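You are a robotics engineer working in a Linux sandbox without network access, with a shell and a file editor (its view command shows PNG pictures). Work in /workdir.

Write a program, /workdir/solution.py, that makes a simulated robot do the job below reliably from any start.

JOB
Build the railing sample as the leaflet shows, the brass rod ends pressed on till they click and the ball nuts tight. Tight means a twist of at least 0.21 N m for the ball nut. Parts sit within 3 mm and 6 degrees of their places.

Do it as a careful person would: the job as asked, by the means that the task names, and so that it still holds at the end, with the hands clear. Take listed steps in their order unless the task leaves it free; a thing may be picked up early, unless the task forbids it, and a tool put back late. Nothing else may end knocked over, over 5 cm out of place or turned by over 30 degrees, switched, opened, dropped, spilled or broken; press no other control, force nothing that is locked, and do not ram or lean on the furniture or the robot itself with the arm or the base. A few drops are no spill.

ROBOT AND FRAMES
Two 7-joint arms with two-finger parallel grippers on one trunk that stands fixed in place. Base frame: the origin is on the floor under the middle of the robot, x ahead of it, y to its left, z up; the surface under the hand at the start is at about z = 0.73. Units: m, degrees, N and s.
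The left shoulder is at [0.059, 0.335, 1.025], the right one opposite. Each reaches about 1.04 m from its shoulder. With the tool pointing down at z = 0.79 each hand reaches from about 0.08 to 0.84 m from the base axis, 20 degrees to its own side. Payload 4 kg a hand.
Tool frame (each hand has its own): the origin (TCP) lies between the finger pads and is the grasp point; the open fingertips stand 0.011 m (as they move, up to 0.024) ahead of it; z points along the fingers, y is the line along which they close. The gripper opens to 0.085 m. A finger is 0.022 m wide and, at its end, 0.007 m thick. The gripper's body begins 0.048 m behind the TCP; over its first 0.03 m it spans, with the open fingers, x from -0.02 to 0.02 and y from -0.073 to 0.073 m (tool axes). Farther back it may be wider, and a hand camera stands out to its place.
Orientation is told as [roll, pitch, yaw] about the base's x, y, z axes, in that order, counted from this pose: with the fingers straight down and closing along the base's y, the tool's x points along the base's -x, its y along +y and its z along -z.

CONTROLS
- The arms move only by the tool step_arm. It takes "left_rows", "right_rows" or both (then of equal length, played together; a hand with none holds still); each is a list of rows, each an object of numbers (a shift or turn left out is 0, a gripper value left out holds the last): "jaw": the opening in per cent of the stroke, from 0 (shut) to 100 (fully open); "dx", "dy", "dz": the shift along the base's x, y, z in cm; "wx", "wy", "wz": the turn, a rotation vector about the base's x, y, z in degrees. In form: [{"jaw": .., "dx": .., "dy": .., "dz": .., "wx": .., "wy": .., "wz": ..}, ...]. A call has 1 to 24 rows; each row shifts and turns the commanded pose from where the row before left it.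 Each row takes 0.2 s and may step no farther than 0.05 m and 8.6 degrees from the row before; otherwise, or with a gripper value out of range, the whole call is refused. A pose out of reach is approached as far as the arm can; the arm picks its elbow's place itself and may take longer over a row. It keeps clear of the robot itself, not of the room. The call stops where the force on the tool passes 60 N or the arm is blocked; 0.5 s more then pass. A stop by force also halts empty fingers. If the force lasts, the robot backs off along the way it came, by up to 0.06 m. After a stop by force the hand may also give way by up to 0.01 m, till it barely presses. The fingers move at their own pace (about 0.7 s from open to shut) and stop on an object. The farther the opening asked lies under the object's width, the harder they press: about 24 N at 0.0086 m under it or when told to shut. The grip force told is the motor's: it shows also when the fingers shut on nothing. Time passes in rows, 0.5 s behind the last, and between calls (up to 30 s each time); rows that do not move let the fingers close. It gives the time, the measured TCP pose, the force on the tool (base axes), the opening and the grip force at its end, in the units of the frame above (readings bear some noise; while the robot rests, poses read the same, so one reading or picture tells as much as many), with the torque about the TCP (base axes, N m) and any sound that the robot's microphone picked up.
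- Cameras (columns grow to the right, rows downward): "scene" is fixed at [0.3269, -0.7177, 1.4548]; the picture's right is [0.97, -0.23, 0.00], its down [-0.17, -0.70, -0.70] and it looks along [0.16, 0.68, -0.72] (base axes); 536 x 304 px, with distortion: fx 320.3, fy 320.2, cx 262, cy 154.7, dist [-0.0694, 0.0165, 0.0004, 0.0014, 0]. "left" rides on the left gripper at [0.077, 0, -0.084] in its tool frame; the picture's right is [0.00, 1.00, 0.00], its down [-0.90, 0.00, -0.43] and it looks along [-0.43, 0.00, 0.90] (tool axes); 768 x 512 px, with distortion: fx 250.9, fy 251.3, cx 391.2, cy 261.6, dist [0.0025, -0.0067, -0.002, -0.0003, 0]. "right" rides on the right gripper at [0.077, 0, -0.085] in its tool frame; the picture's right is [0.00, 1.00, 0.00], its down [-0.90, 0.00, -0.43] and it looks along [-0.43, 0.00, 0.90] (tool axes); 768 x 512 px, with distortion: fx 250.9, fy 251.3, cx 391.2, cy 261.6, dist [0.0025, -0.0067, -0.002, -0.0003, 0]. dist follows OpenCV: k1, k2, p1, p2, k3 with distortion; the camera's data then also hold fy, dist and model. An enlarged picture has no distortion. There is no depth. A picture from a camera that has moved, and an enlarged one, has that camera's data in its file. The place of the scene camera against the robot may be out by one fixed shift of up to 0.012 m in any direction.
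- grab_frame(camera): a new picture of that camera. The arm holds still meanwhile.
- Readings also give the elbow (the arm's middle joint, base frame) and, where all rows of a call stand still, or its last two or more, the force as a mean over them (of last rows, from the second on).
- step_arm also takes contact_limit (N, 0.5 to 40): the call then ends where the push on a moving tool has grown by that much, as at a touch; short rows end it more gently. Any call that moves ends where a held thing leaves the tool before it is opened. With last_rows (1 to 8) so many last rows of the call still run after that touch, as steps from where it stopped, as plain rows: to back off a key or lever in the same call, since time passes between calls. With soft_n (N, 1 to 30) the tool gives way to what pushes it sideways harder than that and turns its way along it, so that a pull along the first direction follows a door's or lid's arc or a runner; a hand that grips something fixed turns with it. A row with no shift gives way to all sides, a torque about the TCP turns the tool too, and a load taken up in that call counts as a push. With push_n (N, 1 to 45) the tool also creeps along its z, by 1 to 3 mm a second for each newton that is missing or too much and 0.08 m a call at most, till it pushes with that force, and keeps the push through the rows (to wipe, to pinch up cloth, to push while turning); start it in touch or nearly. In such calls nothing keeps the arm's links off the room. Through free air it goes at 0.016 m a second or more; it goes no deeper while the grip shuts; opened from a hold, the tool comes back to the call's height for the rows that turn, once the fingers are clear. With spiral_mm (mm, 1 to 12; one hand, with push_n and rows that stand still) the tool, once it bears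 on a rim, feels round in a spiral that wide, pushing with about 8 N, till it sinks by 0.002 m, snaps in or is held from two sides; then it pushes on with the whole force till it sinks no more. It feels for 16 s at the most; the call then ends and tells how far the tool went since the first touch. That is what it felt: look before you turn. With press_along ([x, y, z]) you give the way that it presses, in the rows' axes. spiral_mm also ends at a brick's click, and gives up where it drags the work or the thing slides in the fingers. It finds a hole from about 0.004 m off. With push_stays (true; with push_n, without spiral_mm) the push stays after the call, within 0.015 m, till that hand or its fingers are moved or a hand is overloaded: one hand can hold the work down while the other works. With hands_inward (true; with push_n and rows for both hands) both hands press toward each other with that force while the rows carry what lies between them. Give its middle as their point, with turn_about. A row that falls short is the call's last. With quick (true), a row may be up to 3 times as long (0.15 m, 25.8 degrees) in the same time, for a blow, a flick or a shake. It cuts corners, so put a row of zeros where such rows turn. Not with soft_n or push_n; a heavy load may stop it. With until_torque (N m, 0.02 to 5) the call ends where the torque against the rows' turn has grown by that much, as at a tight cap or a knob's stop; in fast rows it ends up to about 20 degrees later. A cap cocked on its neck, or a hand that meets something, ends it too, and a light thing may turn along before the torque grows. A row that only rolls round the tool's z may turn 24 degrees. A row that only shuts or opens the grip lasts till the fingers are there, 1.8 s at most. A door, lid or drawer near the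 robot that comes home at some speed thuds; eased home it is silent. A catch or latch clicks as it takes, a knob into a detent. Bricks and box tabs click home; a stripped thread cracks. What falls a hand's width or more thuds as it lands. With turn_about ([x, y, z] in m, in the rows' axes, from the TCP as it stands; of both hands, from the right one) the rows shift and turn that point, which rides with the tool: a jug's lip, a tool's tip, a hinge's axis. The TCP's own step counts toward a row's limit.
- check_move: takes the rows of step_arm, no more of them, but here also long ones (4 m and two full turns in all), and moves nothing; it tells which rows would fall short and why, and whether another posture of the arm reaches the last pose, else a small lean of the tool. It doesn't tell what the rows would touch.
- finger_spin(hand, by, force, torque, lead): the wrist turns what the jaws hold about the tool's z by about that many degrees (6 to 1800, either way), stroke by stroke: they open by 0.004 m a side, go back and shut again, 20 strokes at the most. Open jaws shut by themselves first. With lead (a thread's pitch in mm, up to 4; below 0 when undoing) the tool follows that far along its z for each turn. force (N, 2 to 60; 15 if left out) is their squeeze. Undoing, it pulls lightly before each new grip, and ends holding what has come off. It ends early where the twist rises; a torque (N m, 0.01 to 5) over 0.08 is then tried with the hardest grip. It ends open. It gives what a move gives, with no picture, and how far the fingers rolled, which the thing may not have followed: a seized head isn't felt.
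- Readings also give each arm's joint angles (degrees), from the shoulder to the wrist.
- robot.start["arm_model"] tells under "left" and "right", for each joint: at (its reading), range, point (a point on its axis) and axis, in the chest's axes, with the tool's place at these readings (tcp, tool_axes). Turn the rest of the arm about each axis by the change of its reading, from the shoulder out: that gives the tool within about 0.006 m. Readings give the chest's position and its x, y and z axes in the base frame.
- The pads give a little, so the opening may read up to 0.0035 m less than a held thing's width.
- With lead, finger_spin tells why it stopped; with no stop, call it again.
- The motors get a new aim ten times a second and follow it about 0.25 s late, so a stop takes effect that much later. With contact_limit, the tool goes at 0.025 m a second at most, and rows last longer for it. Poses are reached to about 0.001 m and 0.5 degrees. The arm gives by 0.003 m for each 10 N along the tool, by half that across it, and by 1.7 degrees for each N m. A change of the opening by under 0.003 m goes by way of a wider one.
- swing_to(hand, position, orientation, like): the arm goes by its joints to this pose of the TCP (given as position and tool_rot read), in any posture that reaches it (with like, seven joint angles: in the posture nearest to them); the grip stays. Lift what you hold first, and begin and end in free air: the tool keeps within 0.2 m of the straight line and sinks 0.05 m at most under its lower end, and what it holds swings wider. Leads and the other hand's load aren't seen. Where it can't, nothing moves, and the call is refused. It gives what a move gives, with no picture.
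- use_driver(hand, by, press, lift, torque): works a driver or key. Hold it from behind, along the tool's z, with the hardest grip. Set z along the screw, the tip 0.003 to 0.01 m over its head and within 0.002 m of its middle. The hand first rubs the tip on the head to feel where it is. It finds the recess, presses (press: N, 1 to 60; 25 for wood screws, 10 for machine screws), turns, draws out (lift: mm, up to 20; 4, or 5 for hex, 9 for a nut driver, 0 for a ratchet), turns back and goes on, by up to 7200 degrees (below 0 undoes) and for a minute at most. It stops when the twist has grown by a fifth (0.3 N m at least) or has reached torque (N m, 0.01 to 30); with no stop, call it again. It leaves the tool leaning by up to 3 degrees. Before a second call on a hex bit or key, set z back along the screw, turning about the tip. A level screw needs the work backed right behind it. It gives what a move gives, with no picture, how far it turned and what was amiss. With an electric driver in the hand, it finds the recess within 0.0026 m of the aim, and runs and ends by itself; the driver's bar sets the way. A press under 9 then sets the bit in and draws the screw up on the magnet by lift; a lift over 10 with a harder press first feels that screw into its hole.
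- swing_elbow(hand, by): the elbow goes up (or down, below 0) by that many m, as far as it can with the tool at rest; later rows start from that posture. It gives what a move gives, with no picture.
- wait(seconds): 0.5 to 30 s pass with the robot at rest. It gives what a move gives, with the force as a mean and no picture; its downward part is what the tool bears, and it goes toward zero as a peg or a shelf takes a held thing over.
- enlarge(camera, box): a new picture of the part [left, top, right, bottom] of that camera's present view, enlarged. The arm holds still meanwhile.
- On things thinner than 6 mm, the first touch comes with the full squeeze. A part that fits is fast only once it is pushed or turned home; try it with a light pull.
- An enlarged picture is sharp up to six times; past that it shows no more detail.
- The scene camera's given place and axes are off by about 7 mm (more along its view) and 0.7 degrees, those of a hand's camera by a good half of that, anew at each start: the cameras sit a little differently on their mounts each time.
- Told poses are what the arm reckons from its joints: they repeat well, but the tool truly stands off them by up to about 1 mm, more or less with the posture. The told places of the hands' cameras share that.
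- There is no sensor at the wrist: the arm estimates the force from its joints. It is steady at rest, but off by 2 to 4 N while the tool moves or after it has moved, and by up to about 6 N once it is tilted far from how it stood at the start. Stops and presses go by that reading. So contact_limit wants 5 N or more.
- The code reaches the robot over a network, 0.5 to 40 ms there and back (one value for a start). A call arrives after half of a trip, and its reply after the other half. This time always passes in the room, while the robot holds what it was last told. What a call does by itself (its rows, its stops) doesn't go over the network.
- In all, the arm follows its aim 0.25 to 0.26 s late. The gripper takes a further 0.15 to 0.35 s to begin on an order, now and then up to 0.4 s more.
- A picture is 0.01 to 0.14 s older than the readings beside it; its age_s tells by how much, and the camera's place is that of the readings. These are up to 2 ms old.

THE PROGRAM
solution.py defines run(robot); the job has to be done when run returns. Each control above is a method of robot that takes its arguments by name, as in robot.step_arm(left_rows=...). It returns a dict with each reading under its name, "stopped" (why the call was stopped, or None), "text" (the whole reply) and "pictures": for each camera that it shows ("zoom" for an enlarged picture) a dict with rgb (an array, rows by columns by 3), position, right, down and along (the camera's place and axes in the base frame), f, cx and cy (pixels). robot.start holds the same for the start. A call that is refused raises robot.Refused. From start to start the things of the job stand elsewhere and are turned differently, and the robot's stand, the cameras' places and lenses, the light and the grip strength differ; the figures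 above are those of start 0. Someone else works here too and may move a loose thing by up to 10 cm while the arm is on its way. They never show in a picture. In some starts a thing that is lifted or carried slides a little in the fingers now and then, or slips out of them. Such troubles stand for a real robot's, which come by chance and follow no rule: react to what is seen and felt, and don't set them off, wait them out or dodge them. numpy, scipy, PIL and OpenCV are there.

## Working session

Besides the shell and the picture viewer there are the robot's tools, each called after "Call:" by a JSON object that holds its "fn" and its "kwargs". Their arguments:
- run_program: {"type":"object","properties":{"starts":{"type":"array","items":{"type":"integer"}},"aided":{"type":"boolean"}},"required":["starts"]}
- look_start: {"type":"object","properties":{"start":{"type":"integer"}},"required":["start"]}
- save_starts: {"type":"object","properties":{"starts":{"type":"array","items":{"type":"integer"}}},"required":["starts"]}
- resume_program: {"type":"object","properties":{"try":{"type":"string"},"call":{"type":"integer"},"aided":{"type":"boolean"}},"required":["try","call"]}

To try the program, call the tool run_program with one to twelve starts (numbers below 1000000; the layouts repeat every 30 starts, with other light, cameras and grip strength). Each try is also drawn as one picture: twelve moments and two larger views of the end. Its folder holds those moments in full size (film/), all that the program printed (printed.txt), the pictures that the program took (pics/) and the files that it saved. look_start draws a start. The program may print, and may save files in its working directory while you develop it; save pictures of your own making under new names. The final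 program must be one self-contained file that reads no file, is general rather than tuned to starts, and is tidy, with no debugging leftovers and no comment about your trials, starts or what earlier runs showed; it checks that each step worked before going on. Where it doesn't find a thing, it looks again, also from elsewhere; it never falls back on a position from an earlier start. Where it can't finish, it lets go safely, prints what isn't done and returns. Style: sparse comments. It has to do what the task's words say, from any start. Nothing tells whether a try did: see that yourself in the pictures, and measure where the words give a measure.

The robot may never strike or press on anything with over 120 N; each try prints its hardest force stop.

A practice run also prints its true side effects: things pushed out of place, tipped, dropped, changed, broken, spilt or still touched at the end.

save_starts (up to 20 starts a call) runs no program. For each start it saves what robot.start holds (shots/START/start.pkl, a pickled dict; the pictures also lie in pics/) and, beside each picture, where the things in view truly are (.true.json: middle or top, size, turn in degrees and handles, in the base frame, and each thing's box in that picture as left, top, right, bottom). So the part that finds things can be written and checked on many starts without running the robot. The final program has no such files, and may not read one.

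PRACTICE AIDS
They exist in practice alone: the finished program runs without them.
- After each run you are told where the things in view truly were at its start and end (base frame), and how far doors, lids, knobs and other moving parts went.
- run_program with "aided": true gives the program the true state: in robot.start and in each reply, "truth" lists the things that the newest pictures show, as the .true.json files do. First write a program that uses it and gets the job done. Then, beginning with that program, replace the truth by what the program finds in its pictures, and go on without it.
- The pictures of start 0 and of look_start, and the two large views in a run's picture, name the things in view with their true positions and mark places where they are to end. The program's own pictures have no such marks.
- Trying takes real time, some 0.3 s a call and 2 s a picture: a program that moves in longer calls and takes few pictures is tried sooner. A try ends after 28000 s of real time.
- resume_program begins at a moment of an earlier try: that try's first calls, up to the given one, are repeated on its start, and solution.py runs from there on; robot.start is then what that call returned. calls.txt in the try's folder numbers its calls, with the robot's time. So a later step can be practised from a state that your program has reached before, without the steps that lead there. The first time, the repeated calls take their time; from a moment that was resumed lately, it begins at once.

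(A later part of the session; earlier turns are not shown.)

```bash
cd /workdir/dev; cat k_find.py; cat tail.py; cat mk.sh
```

```text
CELL = 2 * MM
PARTS = {'post': 2, 'cover': 2, 'rod': 3, 'end': 3, 'neck': 2, 'rail': 1, 'washer': 2, 'nut': 2}
# Ways to rest on a level, the usual one first: a tilt about y, and the turn after which it looks the same from above.
RESTS = {'post': [(0, 90), (90, 180)], 'cover': [(0, 90)], 'rod': [(90, 360)], 'end': [(0, 0), (90, 180)],
         'neck': [(0, 0), (90, 180)], 'rail': [(0, 180)], 'washer': [(0, 0)], 'nut': [(0, 0), (76, 360)],
         'full rack': [(0, 180)], 'block': [(0, 90)]}


class Thing:
    """A part or fixture; it is plain if it rests squarely on a known level."""

    def __init__(self, kind, T, score=1.0, plain=True):
        self.kind, self.shape, self.T, self.score, self.plain = kind, SHAPES[kind], T, score, plain
        self.grip = None

    @property
    def middle(self):
        return apply(self.T, self.shape.middle)

    @property
    def cloud(self):
        return np.vstack([apply(self.T, self.shape.cloud), self.middle])

    def box(self, margin):
        corners = self.shape.corners
        return apply(self.T, corners + margin * np.sign(corners - self.shape.middle))


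def about(point, R):
    return pose(point, R) @ pose(-np.asarray(point))


def resting(shape, R, xy, level):
    """The pose with the middle over xy and the lowest point on the level."""
    return pose(np.r_[xy - (R @ shape.middle)[:2], level - (shape.vertices @ R[2]).min()], R)


def inside(mat, points):
    """How far within the mat's edge points lie."""
    return (SHAPES['mat'].high[:2] - np.abs((points[..., :2] - mat[:2, 3]) @ mat[:2, :2])).min(axis=-1)


def twins(kind, T, close=False):
    """Poses that are easily taken for this one."""
    if kind == 'post':
        ends = [T] if T[2, 2] > 0.7 else [T, T @ about([0, 0, POST_TOP / 2], turn(Y, 180))]
        return [U @ pose(R=turn(Z, angle)) for U in ends for angle in (0, 90)]
    if kind == 'full rack':
        return [T, T @ pose(R=turn(Z, 180))]
    flips = kind == 'rod' or close and kind in ('cover', 'washer', 'end')
    return [T, T @ about(SHAPES[kind].middle, turn(Y, 180))] if flips else [T]


def colour_fits(views, kind, T):
    """From 0 to 1, how well the colour of its top suits the thing."""
    cloud = apply(T, SHAPES[kind].cloud)
    top = cloud[cloud[:, 2] >= np.percentile(cloud[:, 2], 75) - MM]
    colours = [sample(view.rgb, view.project(top[shown])) for view in views if (shown := view.shows(top)).any()]
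    r, _, b = np.vstack(colours + [[90, 90, 90]]).astype(float).T
    warmth = b / (r + 1)
    if kind in ('neck', 'end'):
        return min(np.mean((warmth < 0.42)[b < 200]) / 0.2, 1)
    if kind == 'block':
        return min(np.mean((warmth > 0.35) & (warmth < 0.72)) / 0.5, 1)
    return min(np.mean((warmth > 0.68) | (r < 60)) / 0.5, 1)


def weigh(views, kind, T, slant=0, close=False):
    """Fits a guess, which may be tilted by so many degrees, to the pictures that show it and scores it."""
    shape = SHAPES[kind]
    views = [view for view in views if view.shows(apply(T, shape.corners)).any()]
    if not views:
        return Thing(kind, T, 0.0)
    span, reaches = ((7, 1), (2.5, 1.5, 1, 0.7)) if close else ((4.5, 1.5), (4, 2.5, 1.5))
    T = seek(views, shape, [T], grid(span, span, None) * MM, 0.7 * span[1] * MM if close else MM)
    things = []
    for T in twins(kind, T, close):
        T = fit(views, shape, T, pose(apply(T, shape.middle)), (2, 2, 0.15 + slant / 2, 0.1 + slant, 0.1 + slant, 3), reaches)
        clutter = 0 if close else max(np.mean([view.clutter(shape, T) for view in views]), 0)
        score = (support(views, shape, T) - 0.6 * clutter) * (1 + colour_fits(views, kind, T)) / 2
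        things.append(Thing(kind, T, score, not slant))
    return max(things, key=lambda thing: thing.score)


def study(views, thing, mat):
    """Tries all the ways in which a thing may rest where it is."""
    kind, shape, middle = thing.kind, thing.shape, thing.middle
    edge = inside(mat, middle)
    levels = [RAISED] * (kind in ('rod', 'washer')) + [MAT] * int(edge > -0.02) + [TABLE] * int(edge < 0.02)
    axis = thing.T[:3, 0 if abs(thing.T[2, 2]) > 0.7 else 2]
    heading, shifts = np.degrees(np.arctan2(axis[1], axis[0])), grid((12, 1.5), (12, 1.5), None) * MM
    square = []
    for (tilt, period), level in product(RESTS[kind], levels):
        yaws = heading + np.arange(0, period + 1, 10 if shape.radius < 0.05 else 90)
        poses = [resting(shape, turn(Z, yaw) @ turn(Y, tilt), middle[:2], level) for yaw in yaws]
        square.append(weigh(views, kind, seek(views, shape, poses, shifts, MM), close=True))
    square.sort(key=lambda guess: -guess.score)
    slope = min(15, np.degrees(0.012 / shape.radius))
    tips = [np.eye(3)] + [turn(unit(direction), slope) for direction in ring(1, 0, 8)]
    tipped, shifts = [], grid((6, 1.5), (6, 1.5), (9, 3)) * MM
    for guess in [thing] + square[:2]:
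        T = seek(views, shape, [about(guess.middle, R) @ guess.T for R in tips], shifts, MM)
        tipped.append(weigh(views, kind, T, 6, close=True))
    return max(square + tipped, key=lambda guess: guess.score + 0.06 * guess.plain)


def locate(view, frame, T, reach):
    """The pose of the plate, which may have slid this far; frame holds the shapes that ride on it. None if it doesn't show."""
    step = max(reach / 36, MM)
    turns = np.linspace(-1, 1, 3 + 2 * int(reach / 0.012)) * min(reach / 0.006, 25)
    shifts = grid((reach, step), (reach, step), None)
    poses = [T @ pose(R=turn(Z, angle)) for angle in turns]
    scores = np.array([sum(np.multiply(*view.agreement(shape, U @ local, shifts, 0.7 * step)) for shape, local in frame) for U in poses])
    best, shift = np.unravel_index(scores.argmax(), scores.shape)
    T, plate = shifted(poses[best], shifts[shift]), SHAPES['plate']
    T = fit([view], plate, T, T, (2, 2, 0.05, 0.01, 0.01, 1), (2 + step / MM, 1.5, 1, 0.7))
    return T if support([view], plate, T) > 0.25 else None


def spot_plate(views):
    """The plate's rough pose, by the red label on it."""
    shape, shifts, best, least = SHAPES['plate'], grid((30, 2), (30, 2), None) * MM, None, 0.1
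    for view in views:
        r, g, b = view.rgb.astype(float).transpose(2, 0, 1)
        red = (r > 1.7 * g) & (r > 1.6 * b) & (r > 60) & (b > 0.7 * g)
        _, _, stats, centres = cv2.connectedComponentsWithStats(red.astype(np.uint8))
        for spot in view.on_level(centres[1:][stats[1:, 4] > 25], PLATE) + 0.025 * X:
            if 0.2 < spot[0] < 0.8 and abs(spot[1]) < 0.5:
                scores = np.multiply(*view.agreement(shape, pose(spot), shifts, 1.5 * MM))
                if scores.max() > least:
                    best, least = pose(spot + shifts[scores.argmax()]), scores.max()
    return best


def calibrate(views, fingers, tool, plate):
    """A camera's error of mounting and the plate's pose, from pictures of the plate and of the open fingers."""
    shape, shifts = SHAPES['plate'], grid((24, 1.5), (24, 1.5), None) * MM
    turned = [plate @ pose(R=turn(Z, yaw)) for yaw in range(-9, 10, 3)]
    seen = np.median([seek([view], shape, turned, shifts, MM) for view in views], axis=0)
    plate = pose(seen[:3, 3], turn(Z, np.degrees(np.arctan2(seen[1, 0], seen[0, 0]))))
    sigma = np.r_[4 * MM, 4 * MM, 7 * MM, [0.007] * 3, 5 * MM, 5 * MM, 0.5 * MM, 1e-3, 1e-3, 0.03]
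    mount, far = np.eye(4), [(view, shape) for view in views]
    for sights, reaches in ((far, (8, 6, 5, 4, 3, 2, 1.5)), (far + [(fingers, OPEN_PADS)], (2.5, 2, 1.5, 1, 0.8))):
        for view, _ in sights:
            view.T = view.told @ mount

        def model(x):
            return [view.T @ inv(view.T @ nudge(x)) @ (tool if view is fingers else plate @ nudge(x[6:])) for view, _ in sights]

        x, quality = adjust(sights, model, sigma, np.multiply(reaches, MM))
        mount, plate = mount @ nudge(x), plate @ nudge(x[6:])
    for view in views:
        view.T = view.told @ mount
    return mount, plate, quality


def blank(mask, points):
    cv2.fillConvexPoly(mask, cv2.convexHull(points.round().astype(np.int32)), 0)


class Chart:
    """Pictures laid on a level of the bench, as seen from straight above."""

    def __init__(self, views, mat, low, high):
        self.views, self.mat, self.low = [copy(view) for view in views], mat, np.asarray(low)
        self.size = tuple(((high - self.low) / CELL).round().astype(int).tolist())
        self.places = self.low + np.dstack(np.meshgrid(*map(np.arange, self.size))) * CELL
        self.free = np.ones(self.size[::-1], np.uint8)
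        blurs = [(0.4 * CELL * view.f / (view.eye[2] - MAT)) ** 2 - 1 for view in views]
        self.tones = [cv2.GaussianBlur(view.tone, (0, 0), np.sqrt(blur)) if blur > 0.5 else view.tone for view, blur in zip(views, blurs)]
        self.open = [np.pad(np.ones(view.size[::-1] - 6, np.float32), 3) for view in views]
        for view, mask in zip(views, self.open):
            for shape, T in view.hands:
                for local in (apply(inv(view.T) @ T, solid) for solid in shape.solids):
                    if (local[:, 2] > 0.01).all():
                        blank(mask, view.pixels(local))

    def explain(self, thing):
        """Takes a thing that is known out of the search."""
        for view in self.views:
            view.blockers = view.blockers + [(thing.shape, thing.T)]
        for solid in thing.shape.solids:
            footprint = apply(thing.T, solid)[:, None, :2] + ring(4 * MM, 0, 8)[:, :2]
            blank(self.free, (footprint.reshape(-1, 2) - self.low) / CELL)

    def vacant(self, thing):
        u, v = np.clip((thing.middle[:2] - self.low) / CELL, 0, np.array(self.size) - 1).astype(int)
        return self.free[v, u]

    def edges(self, z):
        total, weight = 0.0, 0.6
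        for view, *images in zip(self.views, self.open, self.tones):
            H = inv(view.T)[:3] @ [[CELL, 0, self.low[0]], [0, CELL, self.low[1]], [0, 0, z], [0, 0, 1]]
            H[:2] = view.f * H[:2] + np.outer(view.centre, H[2])
            shown, tone = (cv2.warpPerspective(image, H, self.size, flags=cv2.INTER_LINEAR | cv2.WARP_INVERSE_MAP)
                           for image in images)
            total, weight = total + directions(tone, 10 * view.grain) * shown[..., None], weight + shown[..., None]
        field = total / weight * self.free[..., None]
        return field - cv2.blur(field, (11, 11))

    def guesses(self, shape, tilt, period, level, count):
        """The poses at which the outline from above best meets the edges."""
        T = resting(shape, tilt, np.zeros(2), level)
        points, tangents = shape.contour(apply(inv(T), [0, 0, level + 0.6]), 400)
        points, normals = apply(T, points), np.cross(tangents @ tilt.T, Z)
        half = int(np.linalg.norm(points[:, :2], axis=1).max() / CELL) + 2
        field = np.pad(self.edges(np.median(points[:, 2])), ((half, half), (half, half), (0, 0)))
        best, which = np.zeros(self.size[::-1], np.float32), np.zeros(self.size[::-1])
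        for yaw in np.linspace(0, period, 1 + int(np.radians(period) * half / 2.2), endpoint=False):
            R, template = turn(Z, yaw)[:2].T, np.zeros((2 * half + 1, 2 * half + 1, 2), np.float32)
            u, v = (half + points @ R / CELL).round().astype(int).T
            np.add.at(template, (v, u), pattern(normals @ R))
            score = cv2.matchTemplate(field, template, cv2.TM_CCORR)
            which[score > best], best = yaw, np.maximum(score, best)
        borne = inside(self.mat, self.places) * (1 if level > TABLE else -1) > -0.01
        peaks = (best == ndimage.maximum_filter(best, 9)) & (best > 0.05) & borne & (self.free > 0)
        order = np.argsort(-best[peaks])[:count]
        return [resting(shape, turn(Z, yaw) @ tilt, xy, level) for xy, yaw in zip(self.places[peaks][order], which[peaks][order])]

    def search(self, wanted, known):
        """Finds so many things of each kind: first the plain ones, then the faint ones and those that rest oddly."""
        found = []
        for thing in known:
            self.explain(thing)
        for ways, enough in ((1, 0.62), (1, 0.44), (None, 0.4), (None, 0.2)):
            candidates = []
            for kind, count in wanted.items():
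                missing = count - sum(thing.kind == kind for thing in found)
                levels = [RAISED] * (kind in ('rod', 'washer')) + [MAT, TABLE]
                for (tilt, period), level in list(product(RESTS[kind], levels))[:ways] if missing else ():
                    guesses = self.guesses(SHAPES[kind], turn(Y, tilt), period, level, missing + 4)
                    candidates += [weigh(self.views, kind, T, 0 if ways else 5) for T in guesses]
            for thing in sorted(candidates, key=lambda thing: -thing.score):
                if thing.score > enough and self.vacant(thing) and sum(other.kind == thing.kind for other in found) < wanted[thing.kind]:
                    found.append(thing)
                    self.explain(thing)
        return found


def furnish(views, plate):
    """The mat's pose and the leaflet behind it."""
    shape = SHAPES['mat']
    mat = seek(views, shape, [plate @ pose([0, 0, MAT - PLATE], turn(Z, yaw)) for yaw in np.arange(-4, 4.1)],
               grid((80, 4), (80, 4), None) * MM, 3 * MM)
    mat = fit(views, shape, mat, mat, (5, 5, 0.1, 0.01, 0.01, 1), (6, 3))
    behind = [mat @ pose([shape.high[0] + 0.07, 0, TABLE - MAT + 2 * MM], turn(Z, yaw)) for yaw in range(-24, 25, 2)]
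    leaflet = seek(views, SHAPES['leaflet'], behind, grid((68, 4), (140, 4), None) * MM, 3 * MM)
    return mat, Thing('leaflet', fit(views, SHAPES['leaflet'], leaflet, leaflet, (5, 8, 1, 0.2, 2, 2), (8, 5, 3, 2)))


# ---- development tail ----
import pickle as _pk, time as _tm, traceback as _tb, builtins as _bi
_LOG, _PH, _ST = [], [], {}
_f = open('log.txt', 'w')
_NAME = {'post': 'square post', 'rail': 'handrail', 'rod': 'cross rod', 'cover': 'square cover', 'washer': 'stepped washer', 'nut': 'ball nut', 'neck': 'brass neck', 'end': 'brass rod end'}
np.set_printoptions(precision=1, suppress=True, linewidth=200)
def _say(*a):
    J = _ST.get('job')
    _bi.print(f"{J.link.reading['t']:6.0f} c{_ST.get('calls', 0)} p{len(_PH)}" if J else '', *a, file=_f, flush=True)
def print(*a):
    _bi.print(*a); _say('PRINT', *a)
def _err(kind, T):
    same = [u for u in _ST.get('truth', []) if u['name'] == _NAME.get(kind)]
    if not same: return ''
    c = apply(T, SHAPES[kind].middle); u = min(same, key=lambda u: np.linalg.norm(c - u['centre']))
    return f"err {(c - u['centre']) / MM} tilt {np.degrees(np.arccos(np.clip(T[2, 2], -1, 1))):.0f}/{u['tilt']}"
def _snap(J): return [(t.kind, t.T.copy()) for t in J.things]
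def _wrap(owner, name, after):
    old = getattr(owner, name) if not isinstance(owner, dict) else owner[name]
    def new(*a, **k):
        pre = after(None, *a, **k) if after.__code__.co_varnames[0] == 'both' else None
        r = old(*a, **k)
        after((pre, r) if after.__code__.co_varnames[0] == 'both' else r, *a, **k)
        return r
    owner.__setitem__(name, new) if isinstance(owner, dict) else setattr(owner, name, new)
def _call(r, link, control, **k):
    _ST['calls'] = _ST.get('calls', 0) + 1
    if r.get('truth'): _ST['truth'] = r['truth']
    extra = [l[:170] for l in r['text'].split('\n') if l.startswith(('heard', 'stopped')) and 'changed by as much' not in l or 'first touch' in l]
    if extra: _say('  reply', extra)
_wrap(Link, 'call', _call)
def _photo(v, arm, points):
    v.n = len(_PH); _PH.append(dict(side=arm.side, T=arm.T, op=float(arm.read('opening')), mount=arm.mount, told=v.told, f=v.f, centre=v.centre, truth=_ST.get('truth'), things=_snap(_ST['job']), call=_ST['calls']))
_wrap(Arm, 'photo', _photo)
def _weigh(r, views, kind, T, slant=0, close=False):
    if close and not _ST.get('study'):
        _say('  weigh', kind, [v.n for v in views], f'{r.score:.2f} moved', (r.middle - apply(T, r.shape.middle)) / MM, _err(kind, r.T))
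        _LOG.append(('weigh', [v.n for v in views], kind, T, slant, r.T, r.score))
_wrap(globals(), 'weigh', _weigh)
def _study(both, views, thing, mat):
    _ST['study'] = both is None
    if both:
        r = both[1]; _say('  study', thing.kind, [v.n for v in views], f'{r.score:.2f}', r.plain, _err(r.kind, r.T)); _LOG.append(('study', [v.n for v in views], thing.kind, thing.T, mat, r.T, r.score))
_wrap(globals(), 'study', _study)
def _regrip(r, view, tool, thing):
    d = r @ inv(thing.grip); c = thing.shape.middle
    _say('  regrip', thing.kind, view.n, 'shift', (apply(r, c) - apply(thing.grip, c)) / MM, 'turn', np.degrees(rotvec(d[:3, :3])), f'sup {support([view], thing.shape, tool @ thing.grip):.2f}>{support([view], thing.shape, tool @ r):.2f}', _err(thing.kind, tool @ r))
    _LOG.append(('regrip', [view.n], thing.kind, thing.grip, tool, r))
_wrap(globals(), 'regrip', _regrip)
def _gauge(both, J, arm, *a):
    if both is None: return J.plate.T.copy()
    old, v = both
    _say('  gauge', arm.side, v.n, 'moved', (J.plate.T - old)[:2, 3] / MM, f'yaw {np.degrees(J.plate.T[1, 0]):.2f} sup {support([v.among(J.others(J.plate))], J.plate.shape, J.plate.T):.2f}',
         *[f"top {(apply(t.T, [0, 0, .15]) - apply(J.place(*k), [0, 0, .15]))[:2] / MM}" for k, t in J.built.items() if k[0] == 'post'])
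    _LOG.append(('gauge', [v.n], old, J.plate.T))
_wrap(Bench, 'gauge', _gauge)
_wrap(Bench, 'shown', lambda r, J, view, thing: _say('  shown', thing.kind, view.n, f'{r:.2f}', _err(thing.kind, thing.T)))
_wrap(Job, 'advance', lambda r, J, arm, T, way, *a, **k: _say('  advance', r, f'gap {(T[:3, 3] - arm.T[:3, 3]) @ way / MM:.1f} off', (arm.T - T)[:3, 3] / MM, 'F', arm.read('wrist_force'), 'stop' * bool(J.link.reading['stopped'])))
_wrap(Job, 'twist', lambda r, J, arm: _say(f'  twist {r:.2f}'))
_wrap(Job, 'squeeze', lambda r, J, way, d: _say(f'  squeeze {d / MM:.0f} gap {(J.left.T - J.right.T)[1, 3] / MM:.1f}', J.left.read('wrist_force')[1], J.right.read('wrist_force')[1]))
_wrap(Job, 'plan', lambda r, J, arm, thing, course, spare=False: _say('  plan', arm.side, thing.kind, 'spare' * spare, thing.middle / MM, r and (round(r.cost), round(float(np.degrees(np.arccos(-r.grip[2, 2])))), len(r.options), round(r.opening / MM))))
_wrap(Bench, 'hunt', lambda r, J, kind: _say('  hunt', kind, [(t.kind, round(t.score, 2), _err(t.kind, t.T)) for t in J.loose if t.kind == kind]))
_wrap(Bench, 'tune', lambda r, J, arm, plate: _say('  tune', arm.side, arm.mount[:3, 3] / MM, r[0] is not None and r[0][:3, 3] / MM, bool(r[1])))
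_wrap(Bench, 'explore', lambda r, J: _say('  found', ' '.join(f'{t.kind}{t.score:.2f}' + '~' * (not t.plain) for t in J.loose), 'lacking', J.lacking()))
_wrap(Arm, 'unwind', lambda r, arm, *a: _say('  UNWIND', arm.side))
def _install(both, J, kind, index):
    if both is None:
        _say('INSTALL', kind, index, f'cpu {_tm.process_time():.0f}')
        if (kind, index) == _UNTIL: raise KeyboardInterrupt
    else: _pk.dump(dict(log=_LOG, photos=_PH, mat=J.mat), open('log.pkl', 'wb'))
_wrap(Job, 'install', _install)
_wrap(Job, '__init__', lambda r, J, robot: _ST.update(job=J))
_run = run
def run(robot):
    try: _run(robot)
    except KeyboardInterrupt: pass
    except Exception: _say(_tb.format_exc()); _bi.print(_tb.format_exc()[-600:])
    _say(f'END cpu {_tm.process_time():.0f}'); _pk.dump(dict(log=_LOG, photos=_PH, mat=_ST['job'].mat), open('log.pkl', 'wb'))
cd /workdir/dev
cat k_kin.py k_vis.py k_parts.py k_find.py k_arm.py k_bench.py k_job.py > clean.py
if [ "$1" = clean ]; then cp clean.py ../solution.py; else (cat clean.py; echo "_UNTIL = $1"; cat tail.py) > ../solution.py; fi
python -m pyflakes clean.py 2>/dev/null || python -c "compile(open('clean.py').read(),'x','exec')"; wc -l clean.py
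```

```bash
cd /workdir; cat dev/k_kin.py; wc -l runs/023_*/log.txt; cut -c1-190 runs/023_start1/log.txt | sed -n 20,130p
```

```text
from collections import namedtuple
from contextlib import suppress
from copy import copy
from functools import cached_property, lru_cache
from itertools import product

import numpy as np
import cv2
from scipy import ndimage
from scipy.spatial import ConvexHull, cKDTree
from scipy.spatial.transform import Rotation

MM = 0.001
X, Y, Z = np.eye(3)
DOWN = np.diag([-1.0, 1.0, -1.0])


def turn(axis, degrees):
    return Rotation.from_rotvec(np.asarray(axis, float) * degrees, degrees=True).as_matrix()


def rotvec(R):
    return Rotation.from_matrix(R).as_rotvec()


def unit(v):
    return v / np.maximum(np.linalg.norm(v, axis=-1, keepdims=True), 1e-12)


def aim(yaw, lean=0.0):
    """Tool pointing down; a positive lean lowers the camera and swings the fingers away from it."""
    return turn(Z, yaw) @ turn(Y, -lean) @ DOWN


def pose(p=(0, 0, 0), R=np.eye(3)):
    T = np.eye(4)
    T[:3, :3], T[:3, 3] = R, p
    return T


def shifted(T, d):
    return pose(T[:3, 3] + d, T[:3, :3])


def apply(T, points):
    return np.asarray(points) @ T[:3, :3].T + T[:3, 3]


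inv = np.linalg.inv


class Chain:
    """Kinematics of one arm, for batches of postures (radians)."""

    def __init__(self, start, side):
        model = start['arm_model'][side]
        chest = pose(start['chest position'], np.array(start['chest axes']).T)
        self.at = np.radians(model['at'])
        self.low, self.high = np.radians(model['range']).T
        self.points = apply(chest, model['point'])
        self.axes = unit(np.array(model['axis']) @ chest[:3, :3].T)
        self.tool = chest @ pose(model['tcp'], Rotation.from_matrix(np.array(model['tool_axes']).T).as_matrix())
        self.cross = np.array([np.cross(np.eye(3), a) for a in self.axes])
        T, points, axes = self.forward(np.zeros((1, 7)))
        self.sense = np.sign(axes[0].sum(axis=1))
        self.upright = T[0, :3, :3]
        self.shoulder = points[0, 1]
        self.upper, self.fore, self.hand = np.diff(np.r_[points[0, 1::2, 2], T[0, 2, 3]])
        self.outward = np.sign(self.shoulder[1])

    def forward(self, q):
        """Tool poses, joint points and joint axes."""
        n = len(q)
        R, t = np.tile(np.eye(3), (n, 1, 1)), np.zeros((n, 3))
        points, axes = np.empty((n, 7, 3)), np.empty((n, 7, 3))
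        sin, cos = np.sin(q - self.at), np.cos(q - self.at)
        for j, K in enumerate(self.cross):
            points[:, j], axes[:, j] = R @ self.points[j] + t, R @ self.axes[j]
            R = R @ (np.eye(3) + sin[:, j, None, None] * K + (1 - cos[:, j, None, None]) * (K @ K))
            t = points[:, j] - R @ self.points[j]
        T = np.tile(np.eye(4), (n, 1, 1))
        T[:, :3, :3], T[:, :3, 3] = R @ self.tool[:3, :3], R @ self.tool[:3, 3] + t
        return T, points, axes

    def follow(self, q, paths):
        """Postures [path, step, joint] along tool paths, moving the joints as little as can be."""
        postures = []
        for goal in paths.swapaxes(0, 1):
            for _ in range(2):
                T, points, axes = self.forward(q)
                J = np.concatenate([np.cross(axes, T[:, None, :3, 3] - points), axes], axis=2)
                error = np.c_[goal[:, :3, 3] - T[:, :3, 3], np.cross(T[:, :3, :3], goal[:, :3, :3], axis=1).sum(axis=2) / 2]
                q = q + (J @ np.linalg.solve(J.swapaxes(1, 2) @ J + 1e-5 * np.eye(6), error[..., None]))[..., 0]
            postures.append(q)
        return np.stack(postures, axis=1)

    def room(self, q):
        """Degrees left to the nearest joint stop, straight elbow or straight wrist."""
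        stops = np.minimum(q - self.low, self.high - q).min(axis=-1)
        bends = np.minimum(q[..., 3] - np.radians(22), np.abs(q[..., 5]) - np.radians(10))
        return np.nan_to_num(np.degrees(np.minimum(stops, bends)), nan=-90)

    def inverse(self, T, swivel, flip):
        """Postures [pose, option, joint] for elbow swivels and wrist flips; NaN where out of reach."""
        line = T[:, :3, 3] - self.hand * T[:, :3, 2] - self.shoulder
        far = np.linalg.norm(line, axis=1, keepdims=True)
        n = line / far
        out = unit(np.cross(Z, n))
        up = np.cross(n, out)
        along = (self.upper ** 2 - self.fore ** 2 + far ** 2) / (2 * far)
        across = np.sqrt(np.where(along < self.upper, self.upper ** 2 - along ** 2, np.nan))
        swivel = swivel[:, None] * self.outward
        elbow = (along * n)[:, None] + across[:, None] * (np.cos(swivel) * up[:, None] + np.sin(swivel) * out[:, None])
        angles, R = [], np.eye(3)
        for link, sign in ((elbow, 1), (line[:, None] - elbow, 1), (T[:, None, :3, 2], flip)):
            v = np.einsum('...ji,...j->...i', R, unit(link))
            a, b = np.arctan2(sign * v[..., 1], sign * v[..., 0]), sign * np.arccos(np.clip(v[..., 2], -1, 1))
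            ca, sa, cb, sb = np.cos(a), np.sin(a), np.cos(b), np.sin(b)
            R = R @ np.stack([ca * cb, -sa, ca * sb, sa * cb, ca, sa * sb, -sb, 0 * a, cb], -1).reshape(a.shape + (3, 3))
            angles += [a, b]
        rest = R.swapaxes(-1, -2) @ T[:, None, :3, :3] @ self.upright.T
        return np.stack(angles + [np.arctan2(rest[..., 1, 0], rest[..., 0, 0])], -1) * self.sense
  178 runs/023_start0/log.txt
  355 runs/023_start1/log.txt
  260 runs/023_start3/log.txt
   98 runs/023_start9/log.txt
  891 total
   131 c63 p23   plan right post  [ 539.  -324.5  843. ] (0, 0, 2, 46)
   131 c63 p23   plan left post  [ 539.  -324.5  843. ] (0, 45, 1, 46)
   135 c65 p24   weigh post [23] 0.61 moved [ 0.1  0.3 -0. ] err [0.  0.7 0. ] tilt 0/0
   135 c65 p24   plan right post  [ 539.  -324.3  843. ] (0, 0, 2, 46)
   139 c68 p25   weigh post [24] 0.74 moved [ 0.4 -0.2 -0. ] err [ 0.4  0.5 -0. ] tilt 0/0
   139 c68 p25   weigh post [23, 24] 0.72 moved [ 0.6 -0.1 -0. ] err [ 0.6  0.6 -0. ] tilt 0/0
   145 c71 p25   advance True gap -0.2 off [ 0.3 -0.4 -0.2] F [-0.2  0.5 -1.1] 
   150 c75 p26   regrip post 25 shift [0.2 0.3 0. ] turn [-0.  -0.1  0. ] sup 0.52>0.61 err [-0.3  0.9 -0.3] tilt 0/0
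   156 c79 p26   advance True gap 0.2 off [0.6 0.3 0.2] F [-2.3 -2.2  0.5] 
   162 c83 p27   gauge right 26 moved [ 0.1 -0.3] yaw 0.03 sup 0.79 top [-0.6  0.5] top [-0.   0.3]
   162 c83 p27   shown post 26 0.60 err [ 0.2  0.2 -0. ] tilt 0/0
   162 c83 p27 INSTALL cover 0 cpu 37
   162 c83 p27   plan left cover  [614.6 277.9 749. ] (0, 40, 3, 68)
   162 c83 p27   plan right cover  [614.6 277.9 749. ] (0, 40, 1, 68)
   162 c83 p27   plan left cover  [638.6 397.1 749. ] (0, 40, 3, 68)
   162 c83 p27   plan right cover  [638.6 397.1 749. ] None
   166 c85 p28   weigh cover [27] 0.77 moved [-0.4  0.9  0. ] err [0.2 0.8 0. ] tilt 0/0
   166 c85 p28   plan right cover  [614.2 278.8 749. ] (0, 40, 1, 68)
   172 c88 p29   weigh cover [28] 0.75 moved [-0.9 -0.   0. ] err [-0.8  0.8  0.1] tilt 0/0
   172 c88 p29   weigh cover [27, 28] 0.74 moved [-0.1  0.1  0. ] err [0.1 0.9 0. ] tilt 0/0
   175 c90 p29   advance True gap -0.2 off [ 0.9  0.2 -0.2] F [-0.5 -0.5 -2. ] 
   180 c93 p29   reply ['heard: thud', 'stopped in row 9 (right hand): the held thing left the tool; the commanded pose is now the measured one']
   180 c93 p29 PRINT cover 1: the cover slipped out
   183 c95 p29   plan left cover  [638.6 397.1 749. ] (0, 40, 3, 68)
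   183 c95 p29   plan right cover  [638.6 397.1 749. ] None
   193 c98 p30   gauge left 29 moved [0.7 0.1] yaw 0.13 sup 0.81 top [0.3 0. ] top [-0.3  0.4]
   196 c100 p31   weigh cover [30] 0.65 moved [0.3 0.4 0. ] err [ 0.8  0.5 -0. ] tilt 0/0
   196 c100 p31   plan left cover  [638.8 397.5 749. ] (0, 40, 3, 68)
   201 c103 p32   weigh cover [31] 0.70 moved [-0.3  0.4  0. ] err [0.6 0.9 0. ] tilt 0/0
   201 c103 p32   weigh cover [30, 31] 0.71 moved [-0.1  0.   0.3] err [0.7 0.5 0.3] tilt 0/0
   204 c105 p32   advance True gap 0.1 off [0.3 0.2 0.1] F [-1.2  0.4 -1.3] 
   212 c109 p33   regrip cover 32 shift [ 6.3 -0.   0.4] turn [ 0.  13.5 -0. ] sup 0.18>0.71 err [-4.6 -0.3 -1.9] tilt 14/4
   220 c114 p33   advance True gap -0.2 off [ 0.6  0.1 -0.2] F [-0.4  2.5 -0.9] 
   223 c116 p33   advance False gap 147.2 off [  0.9   0.1 147.2] F [ 0.1  2.4 -1.1] stop
   240 c117 p33   reply ['the left tool went since the first touch: [0.0006, -0.0011, 0.0001]']
   241 c118 p33   advance False gap 147.0 off [  2.2  -0.9 147. ] F [-0.6  2.8  1.5] stop
   243 c120 p34   regrip cover 33 shift [-7.7  0.1  3.1] turn [-0.  -0.2  0. ] sup 0.28>0.67 err [3.3 0.7 2.6] tilt 1/4
   251 c125 p34   advance True gap 0.1 off [-0.1 -1.   0.1] F [-0.7  1.9  0. ] 
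   254 c127 p34   advance False gap 140.3 off [  0.3  -1.1 140.3] F [-1.6  2.1 -1.5] stop
   271 c128 p34   reply ['the left tool went since the first touch: [0.0007, 0.0006, -0.0026]']
   275 c131 p34   advance False gap 131.5 off [  3.3   0.4 131.5] F [-2.8  2.1  0.3] stop
   277 c133 p35   regrip cover 34 shift [2.8 0.  1.8] turn [-0. -2.  0.] sup 0.12>0.82 err [  7.1   0.5 -11.7] tilt 2/33
   284 c138 p35   advance True gap -0.7 off [-0.2  0.2 -0.7] F [-1.   2.7 -1.3] 
   287 c140 p35   advance False gap 143.7 off [  0.8   0.1 143.7] F [-0.7  2.1  0.4] stop
   305 c141 p35   reply ['the left tool went since the first touch: [0.0024, -0.0009, -0.0002]']
   306 c142 p35   advance False gap 126.9 off [  3.7  -0.6 126.9] F [-1.4  2.6 -0.1] stop
   309 c144 p36   regrip cover 35 shift [-1.9  0.  -4.3] turn [-0.  -0.4  0. ] sup 0.26>0.68 err [  6.4  -0.2 -11.8] tilt 0/33
   316 c149 p36   advance True gap -0.0 off [-0.2 -0.2 -0. ] F [ 0.1  2.  -0.2] 
   320 c151 p36   advance False gap 127.4 off [  1.   -0.5 127.4] F [-1.2  2.4  1.3] stop
   337 c152 p36   reply ['the left tool went since the first touch: [0.0018, 0.0007, 0.0]']
   338 c153 p36   advance False gap 127.2 off [  2.8   0.2 127.2] F [-3.1  3.4  3. ] stop
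   341 c155 p37   regrip cover 36 shift [ 0. -0. -0.] turn [-0. -0.  0.] sup 0.64>0.64 err [  5.9   0.8 -12.3] tilt 0/33
   347 c159 p37   advance True gap -0.3 off [-0.3 -0.1 -0.3] F [-0.2  2.2 -0.7] 
   351 c161 p37   advance False gap 127.4 off [  0.2  -0.2 127.4] F [-1.9  1.7  0.1] stop
   368 c162 p37   reply ['the left tool went since the first touch: [-0.0038, 0.0013, -0.0001]']
   369 c163 p37   advance False gap 126.5 off [ -3.3   0.4 126.5] F [-0.4  2.   1.4] stop
   372 c164 p37 PRINT cover 1: the cover would not go home
   380 c167 p38   regrip cover 37 shift [-0.6 -0.  -0. ] turn [-0.   0.1 -0. ] sup 0.53>0.67 err [  0.6   6.8 -13. ] tilt 0/34
   386 c173 p38   advance False gap 0.7 off [0.4 0.1 0.7] F [-2.4  0.7  6.2] 
   389 c175 p38   plan left cover  [634.2 379.7 749. ] (0, 40, 3, 68)
   389 c175 p38   plan right cover  [634.2 379.7 749. ] None
   393 c177 p39   gauge left 38 moved [-0.1 -0.2] yaw 0.13 sup 0.81 top [ 0.5 -0.1] top [-0.3  0.4]
   397 c179 p40   weigh cover [39] 0.84 moved [ 0.5 -0.   0.1] err [0.7 0.7 0.1] tilt 0/0
   397 c179 p40   plan left cover  [634.7 379.7 749.1] (0, 40, 3, 68)
   400 c182 p41   weigh cover [40] 0.09 moved [ 7.1 -1.9  0. ] err [ -7.2 -70.2   0.1] tilt 0/0
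   400 c182 p41 PRINT cover 1: the cover does not lie as it seemed to
   413 c190 p44   study cover [41, 42, 43] 0.22 False err [  3.1 -50.9  -2.8] tilt 164/0
   413 c190 p44 PRINT cover 1: the cover is not where it seemed to be
   430 c199 p47   hunt cover [('cover', np.float64(0.65), 'err [ 0.4  0.1 -0. ] tilt 0/0')]
   430 c199 p47   plan left cover  [649.4 448.1 749. ] (0, 40, 3, 68)
   430 c199 p47   plan right cover  [649.4 448.1 749. ] None
   436 c201 p48   gauge left 47 moved [0.1 0. ] yaw 0.14 sup 0.81 top [ 0.6 -0.1] top [-0.2  0.1]
   440 c203 p49   weigh cover [48] 0.66 moved [0.3 0.3 0. ] err [0.8 0.4 0. ] tilt 0/0
   440 c203 p49   plan left cover  [649.8 448.4 749. ] (0, 40, 3, 68)
   444 c206 p50   weigh cover [49] 0.60 moved [-0.2  0.1  0. ] err [0.5 0.5 0. ] tilt 0/0
   444 c206 p50   weigh cover [48, 49] 0.66 moved [-0.1 -0.   0.1] err [0.7 0.4 0.1] tilt 0/0
   449 c210 p50   advance True gap -0.3 off [ 0.  -0.1 -0.3] F [-1.6  0.5  0.1] 
   457 c214 p51   regrip cover 50 shift [2.7 0.  2.8] turn [-0.  11.1  0. ] sup 0.30>0.71 err [-0.9  0.7 -4.5] tilt 11/0
   465 c219 p51   advance True gap 0.7 off [-0.5  0.2  0.7] F [-2.1  1.1 -0.3] 
   467 c221 p51   advance False gap 149.7 off [  0.6  -0.2 149.7] F [-1.1  1.5 -0.9] stop
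   475 c222 p51   reply ['the left tool went since the first touch: [-0.0033, 0.002, -0.005]', 'stopped in row 2 (left hand): it sank and bears again, or is held from two sides; the commande
   478 c224 p51   advance False gap 133.8 off [ -1.6   1.2 133.8] F [-0.4  2.   3.6] stop
   481 c226 p52   regrip cover 51 shift [-0.7  0.  -0. ] turn [-0.  -0.1  0. ] sup 0.52>0.71 err [ 1.5  0.5 -2.5] tilt 1/8
   487 c230 p52   advance True gap 0.0 off [ 0.1 -0.4  0. ] F [-1.7  2.3 -1.1] 
   490 c232 p52   advance False gap 148.3 off [  1.5   0.1 148.3] F [-1.7  1.9  0.4] stop
   500 c233 p52   reply ['the left tool went since the first touch: [-0.0014, -0.0003, -0.0796]']
   504 c234 p52   advance True gap -1.1 off [ 0.6 -0.5 -1.1] F [-0.4  1.4  0.4] 
   511 c238 p53   gauge left 52 moved [-0.   0.3] yaw 0.09 sup 0.80 top [0.9 0.1] top [-0.3  0.2]
   511 c238 p53   shown cover 52 0.55 err [ 0.8 -0.9 -0. ] tilt 0/0
   511 c238 p53 INSTALL cover 1 cpu 53
   534 c255 p61   hunt cover [('cover', np.float64(0.57), 'err [ 0.9 -0.6  0. ] tilt 0/0')]
   534 c255 p61   plan left cover  [614.9 278.4 749. ] (0, 40, 3, 68)
   534 c255 p61   plan right cover  [614.9 278.4 749. ] (0, 40, 1, 68)
   544 c258 p62   weigh cover [61] 0.91 moved [-0.4  0.6 -0. ] err [ 0.5 -0.  -0. ] tilt 0/0
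   544 c258 p62   plan left cover  [614.5 279.  749. ] (0, 40, 3, 68)
   548 c261 p63   weigh cover [62] 0.67 moved [-0.1 -0.7  0.1] err [ 0.4 -0.7  0.1] tilt 0/0
   548 c261 p63   weigh cover [61, 62] 0.81 moved [ 0.1 -0.1  0.3] err [ 0.6 -0.1  0.3] tilt 0/0
   552 c263 p63   advance True gap 0.5 off [-0.3  0.2  0.5] F [-1.3  1.2  0.5] 
   567 c269 p64   regrip cover 63 shift [-0.5 -0.1 -0. ] turn [-0.  -0.1  0. ] sup 0.46>0.55 err [1.  0.4 0.8] tilt 0/0
   574 c273 p64   advance True gap -0.0 off [ 0.3  0.2 -0. ] F [-1.2  3.4  0.2] 
   583 c275 p64   advance True gap 0.8 off [-0.2 -0.2  0.8] F [-1.9  0.2  4.1] 
   589 c279 p65   gauge left 64 moved [ 0.2 -0.2] yaw 0.09 sup 0.79 top [ 0.3 -0.1] top [-0.1  0.1]
   589 c279 p65   shown cover 64 0.52 err [ 1. -0. -0.] tilt 0/0
   589 c279 p65 INSTALL rod 0 cpu 60
   589 c279 p65   plan left rod  [409.5 347.7 759. ] (3, 110, 1, 26)
   589 c279 p65   plan left rod  [469.5 347.8 759. ] (3, 110, 1, 26)
   589 c279 p65   plan left rod  [529.5 348.  759. ] (3, 110, 1, 26)
   593 c281 p66   weigh rod [65] 0.51 moved [-1.5  1.1 -0. ] err [1.  0.8 0. ] tilt 90/90
   593 c281 p66   plan left rod  [408.  348.8 759. ] (3, 110, 1, 26)
   602 c285 p67   weigh rod [66] 0.62 moved [-0.7 -0.5  0. ] err [0.2 0.3 0. ] tilt 90/90
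   602 c285 p67   weigh rod [65, 66] 0.55 moved [-0.3 -0.3  0.1] err [0.6 0.5 0.1] tilt 90/90
```

```bash
cd /workdir; grep -v '  plan\|  weigh\|  gauge' runs/023_start1/log.txt | cut -c1-170 | sed -n 68,330p
```

```text
   583 c275 p64   advance True gap 0.8 off [-0.2 -0.2  0.8] F [-1.9  0.2  4.1] 
   589 c279 p65   shown cover 64 0.52 err [ 1. -0. -0.] tilt 0/0
   589 c279 p65 INSTALL rod 0 cpu 60
   606 c287 p67   advance True gap 0.2 off [ 0.1 -0.7  0.2] F [-1.4  1.   1.5] 
   610 c291 p68   regrip rod 67 shift [-0.  -0.5 -0.2] turn [ 0.1 -0.1  0.2] sup 0.42>0.49 err [-0.6  0.5  1. ] tilt 90/90
   624 c296 p68   advance True gap -0.5 off [-0.6 -0.5 -0.1] F [-0.8  0.   0.6] 
   631 c301 p68   advance True gap -0.3 off [-0.1 -0.3  0. ] F [-2.6  6.2  2. ] 
   641 c305 p69   shown rod 68 0.56 err [-0.2  0.8  1. ] tilt 90/90
   641 c305 p69 INSTALL rod 1 cpu 62
   657 c313 p71   advance True gap -0.5 off [-0.4 -0.2 -0.5] F [-0.3  1.7  0.4] 
   662 c317 p72   regrip rod 71 shift [-0.2 -0.2 -0.3] turn [ 0.  -0.2  0. ] sup 0.49>0.51 err [-0.1  0.3  0.4] tilt 90/90
   675 c322 p72   advance True gap -1.8 off [-0.3 -1.8  0.5] F [-2.5  4.9 -0.9] 
   682 c327 p72   advance True gap -0.5 off [-0.1 -0.5 -0.1] F [-1.7  5.2  1.9] 
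   692 c331 p73   shown rod 72 0.72 err [ 0.9 -0.2  1. ] tilt 90/90
   692 c331 p73 INSTALL rod 2 cpu 65
   708 c339 p75   advance True gap 0.5 off [0.  0.1 0.5] F [-0.9  0.7  0.2] 
   713 c343 p76   regrip rod 75 shift [ 0.4  0.2 -0.2] turn [-0.  -0.2 -0.1] sup 0.37>0.48 err [0.4 0.5 0.2] tilt 90/90
   726 c348 p76   advance True gap -0.3 off [-0.  -0.3  0.5] F [-1.1  0.  -0.8] 
   734 c353 p76   advance True gap -0.8 off [ 0.5 -0.8  0.2] F [-0.3  4.3  0.8] 
   738 c356 p77   shown rod 76 0.61 err [-0.  -0.1  1. ] tilt 90/90
   738 c356 p77 INSTALL end 0 cpu 68
   759 c366 p80   advance True gap 0.3 off [ 0.1 -0.4  0.3] F [-1.9 -0.6 -1.8] 
   773 c372 p80   advance True gap -0.4 off [-0.2 -0.4 -0.6] F [-1.3  6.   1.7] 
   773 c373 p81   regrip end 80 shift [-0.4  0.2  0. ] turn [-0.  0.  0.] sup 0.85>0.83 err [-0.7  0.6  0.5] tilt 90/90
   778 c377 p81   reply ['heard: snap']
   779 c378 p81   squeeze 1 gap 242.0 6.7 -4.6
   780 c379 p81   squeeze -1 gap 242.0 5.6 -2.9
   793 c385 p82   shown end 81 0.73 err [-0.1  0.8  1. ] tilt 90/90
   793 c385 p82 INSTALL end 1 cpu 72
   803 c392 p84   advance True gap 0.3 off [0.6 0.4 0.3] F [ 0.9  0.1 -1.3] 
   817 c398 p84   advance True gap -0.3 off [-0.1 -0.3  0.3] F [-1.7  7.2  1.3] 
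   817 c399 p85   regrip end 84 shift [-1.9  0.5  3.4] turn [-0.   0.9  0. ] sup 0.61>0.89 err [  0.4 -32.1  31.1] tilt 90/90
   823 c404 p85   squeeze 1 gap 242.4 7.6 -2.2
   824 c405 p85   reply ['heard: snap']
   824 c405 p85   squeeze 1 gap 241.1 8.5 -3.7
   826 c406 p85   squeeze 1 gap 241.0 10.2 -5.8
   827 c407 p85   squeeze -3 gap 241.2 5.6 1.7
   840 c413 p86   shown end 85 0.72 err [-0.   0.6 34. ] tilt 90/90
   840 c413 p86 INSTALL end 2 cpu 75
   851 c420 p88   advance True gap -0.7 off [-0.5 -0.1 -0.7] F [ 1.1 -0.8 -0.1] 
   865 c426 p88   advance True gap -0.5 off [ 0.1 -0.5 -0.2] F [-1.5  5.5  1.8] 
   865 c427 p89   regrip end 88 shift [-2.2  0.4  3.6] turn [-0.   0.6  0. ] sup 0.59>0.82 err [ 0.4  2.7 -1.8] tilt 91/90
   876 c433 p89   reply ['the right tool went since the first touch: [-0.0002, 0.0094, -0.0019]', 'heard: snap', 'stopped in row 2 (right hand): it sank and bears again, 
   877 c434 p89   squeeze 1 gap 241.7 3.3 -3.1
   878 c435 p89   squeeze -1 gap 241.8 1.4 -0.5
   890 c441 p90   shown end 89 0.73 err [-0.6 -0.3  1. ] tilt 90/90
   890 c441 p90 INSTALL neck 0 cpu 78
   916 c454 p93   advance True gap -0.1 off [-0.1  0.6 -0.1] F [-1.1  1.6  1.5] 
   923 c458 p94   regrip neck 93 shift [ 0.6 -0.3  0. ] turn [ 0. -0. -0.] sup 0.59>0.78 err [0.2 0.1 0.5] tilt 0/1
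   930 c462 p94   advance True gap 0.2 off [-0.2  0.7  0.1] F [-1.   2.   0.9] stop
   939 c467 p95   shown neck 94 0.59 err [1.2 0.7 0.3] tilt 0/0
   939 c467 p95 INSTALL neck 1 cpu 83
   951 c476 p97   advance True gap 0.2 off [-0.1  0.7  0.2] F [-0.9  1.7  1.2] 
   957 c480 p98   regrip neck 97 shift [-0.1 -0.3 -0. ] turn [ 0. -0. -0.] sup 0.57>0.66 err [ 1.1 -0.2 -0.1] tilt 0/0
   964 c484 p98   advance True gap -0.1 off [-0.4  0.  -0.1] F [-1.4  2.1  2.4] 
   968 c488 p99   shown neck 98 0.63 err [0.8 0.7 0.3] tilt 0/0
   968 c488 p99 INSTALL rail 0 cpu 87
   979 c496 p101   advance True gap -0.3 off [ 0.1  0.4 -0.3] F [-1.3  2.  -0.8] 
   986 c500 p102   regrip rail 101 shift [-0.1 -0.3  0. ] turn [-0.  -0.8 -0.1] sup 0.40>0.56 err [ 0.8  0.7 -0.3] tilt 1/0
   992 c504 p102   advance True gap -0.6 off [ 0.7  0.6 -0.6] F [-0.8  0.   1.4] 
   997 c508 p103   shown rail 102 0.57 err [ 0.1 -0.5  0.1] tilt 0/0
   997 c508 p103 INSTALL washer 0 cpu 89
  1010 c517 p105   advance True gap 0.1 off [0.5 0.2 0.1] F [-0.3  1.5  0.3] 
  1017 c521 p106   regrip washer 105 shift [ 0.2 -0.3  0.1] turn [ 0.  0. -0.] sup 0.49>0.57 err [0.1 0.3 0. ] tilt 0/1
  1022 c525 p106   advance True gap -0.3 off [ 0.5  0.  -0.3] F [-2.4  2.   3.7] 
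  1028 c529 p107   shown washer 106 0.49 err [0.1 0.3 1.1] tilt 0/0
  1028 c529 p107 INSTALL washer 1 cpu 93
  1040 c538 p109   advance True gap 0.9 off [-0.9  0.   0.9] F [-1.7  1.1  0.5] 
  1048 c542 p110   regrip washer 109 shift [ 0.6 -0.5  0.1] turn [0. 0. 0.] sup 0.44>0.60 err [0.8 0.  0.2] tilt 0/1
  1053 c546 p110   advance True gap -0.1 off [ 0.1  0.2 -0.1] F [-0.8  1.6  1.9] 
  1058 c550 p111   shown washer 110 0.61 err [-0.  -0.2  1.1] tilt 0/0
  1058 c550 p111 INSTALL nut 0 cpu 97
  1070 c559 p113   advance True gap 0.2 off [-0.3  0.2  0.2] F [-1.3  2.1  0.1] 
  1098 c563 p113   reply ['heard: thud']
  1098 c563 p113   UNWIND left
  1099 c564 p113   reply ['heard: thud, thud, thud', 'stopped in row 1 (left hand): the held thing left the tool; the commanded pose is now the measured one']
  1099 c564 p113 PRINT nut 1: the nut slipped out
  1116 c575 p115   advance True gap -0.6 off [ 0.3  0.3 -0.6] F [ 0.3  0.5 -0.4] 
  1127 c579 p116   regrip nut 115 shift [ 0.3 -0.1 -0. ] turn [ 0. -0. -0.] sup 0.69>0.70 err [0.1 0.1 0.1] tilt 0/0
  1133 c584 p116   advance True gap -0.4 off [-0.2 -0.8 -0.4] F [-1.8  0.1  1.2] stop
  1156 c596 p119   advance True gap 0.3 off [0.  1.  0.3] F [0.  0.4 0.7] 
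  1162 c599 p119   reply ['heard: thud', 'stopped in row 11 (left hand): the held thing left the tool; the commanded pose is now the measured one']
  1162 c599 p119 PRINT nut 1: the nut slipped out
  1178 c608 p122   hunt nut [('nut', np.float64(0.67), 'err [1.2 0.3 0.5] tilt 0/0')]
  1194 c619 p125   advance True gap 0.2 off [-0.4  0.3  0.2] F [-0.8  1.   0. ] 
  1205 c624 p126   regrip nut 125 shift [0.7 0.  0.1] turn [-0. -0. -0.] sup 0.43>0.55 err [0.6 0.5 1. ] tilt 0/0
  1209 c628 p126   advance True gap 0.2 off [-0.1  0.2  0.2] F [-2.1  1.4  3.6] 
  1319 c664 p126   twist 0.20
  1333 c674 p126   twist -0.06
  1341 c678 p127   shown nut 126 0.35 err [ 0.9 -1.7  0.5] tilt 0/0
  1341 c678 p127 INSTALL nut 1 cpu 124
  1363 c695 p135   hunt nut [('nut', 0.31, 'err [-221.4 -277.2 -203.7] tilt 6/0')]
  1384 c701 p138   study nut [135, 136, 137] 0.14 True err [-232.2 -277.6 -222.1] tilt 76/0
  1384 c701 p138 PRINT nut 2: the nut is not where it seemed to be
  1423 c726 p149   hunt nut [('nut', np.float64(0.32), 'err [  57.5    5.2 -209.6] tilt 78/0')]
  1447 c733 p152   study nut [149, 150, 151] 0.16 False err [  48.6    6.9 -218. ] tilt 93/0
  1447 c733 p152 PRINT nut 2: the nut is not where it seemed to be
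  1493 c759 p163   hunt nut [('nut', 0.24, 'err [ 116.7 -604.8 -221.6] tilt 78/0')]
  1513 c765 p166   study nut [163, 164, 165] 0.16 True err [ 123.5 -601.2 -216.5] tilt 0/0
  1513 c765 p166 PRINT nut 2: the nut is not where it seemed to be
  1557 c791 p177   hunt nut [('nut', np.float64(0.21), 'err [  14.2 -698.4 -223.3] tilt 78/0')]
  1579 c798 p180   study nut [177, 178, 179] 0.17 False err [  15.7 -703.2 -234. ] tilt 75/0
  1579 c798 p180 PRINT nut 2: the nut is not where it seemed to be
  1619 c823 p191   hunt nut [('nut', np.float64(0.23), 'err [-221.2 -116.2 -204. ] tilt 9/0')]
  1643 c829 p194   study nut [191, 192, 193] 0.09 True err [-231.2 -122.4 -216.5] tilt 0/0
  1643 c829 p194 PRINT nut 2: the nut is not where it seemed to be
  1683 c854 p205   hunt nut [('nut', np.float64(0.58), 'err [ -51.6 -154.2 -204.5] tilt 0/0')]
  1699 c860 p208   study nut [205, 206, 207] 0.13 True err [ -46.9 -156.  -210.1] tilt 76/0
  1699 c860 p208 PRINT nut 2: the nut is not where it seemed to be
  1747 c886 p219   hunt nut [('nut', np.float64(0.24), 'err [ 116.6 -604.9 -222.1] tilt 77/0')]
  1770 c893 p222   study nut [219, 220, 221] 0.15 True err [ 124.2 -600.7 -216.4] tilt 0/0
  1770 c893 p222 PRINT nut 2: the nut is not where it seemed to be
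  1813 c919 p233   hunt nut [('nut', np.float64(0.2), 'err [  14.9 -698.8 -223.6] tilt 78/0')]
  1837 c926 p236   study nut [233, 234, 235] 0.18 False err [  14.9 -702.8 -234.5] tilt 79/0
  1837 c926 p236 PRINT nut 2: the nut is not where it seemed to be
  1837 c926 p236 PRINT nut 2 could not be fitted
  1844 c929 p236 PRINT not done: nut 2
  1844 c929 p236 END cpu 262
```

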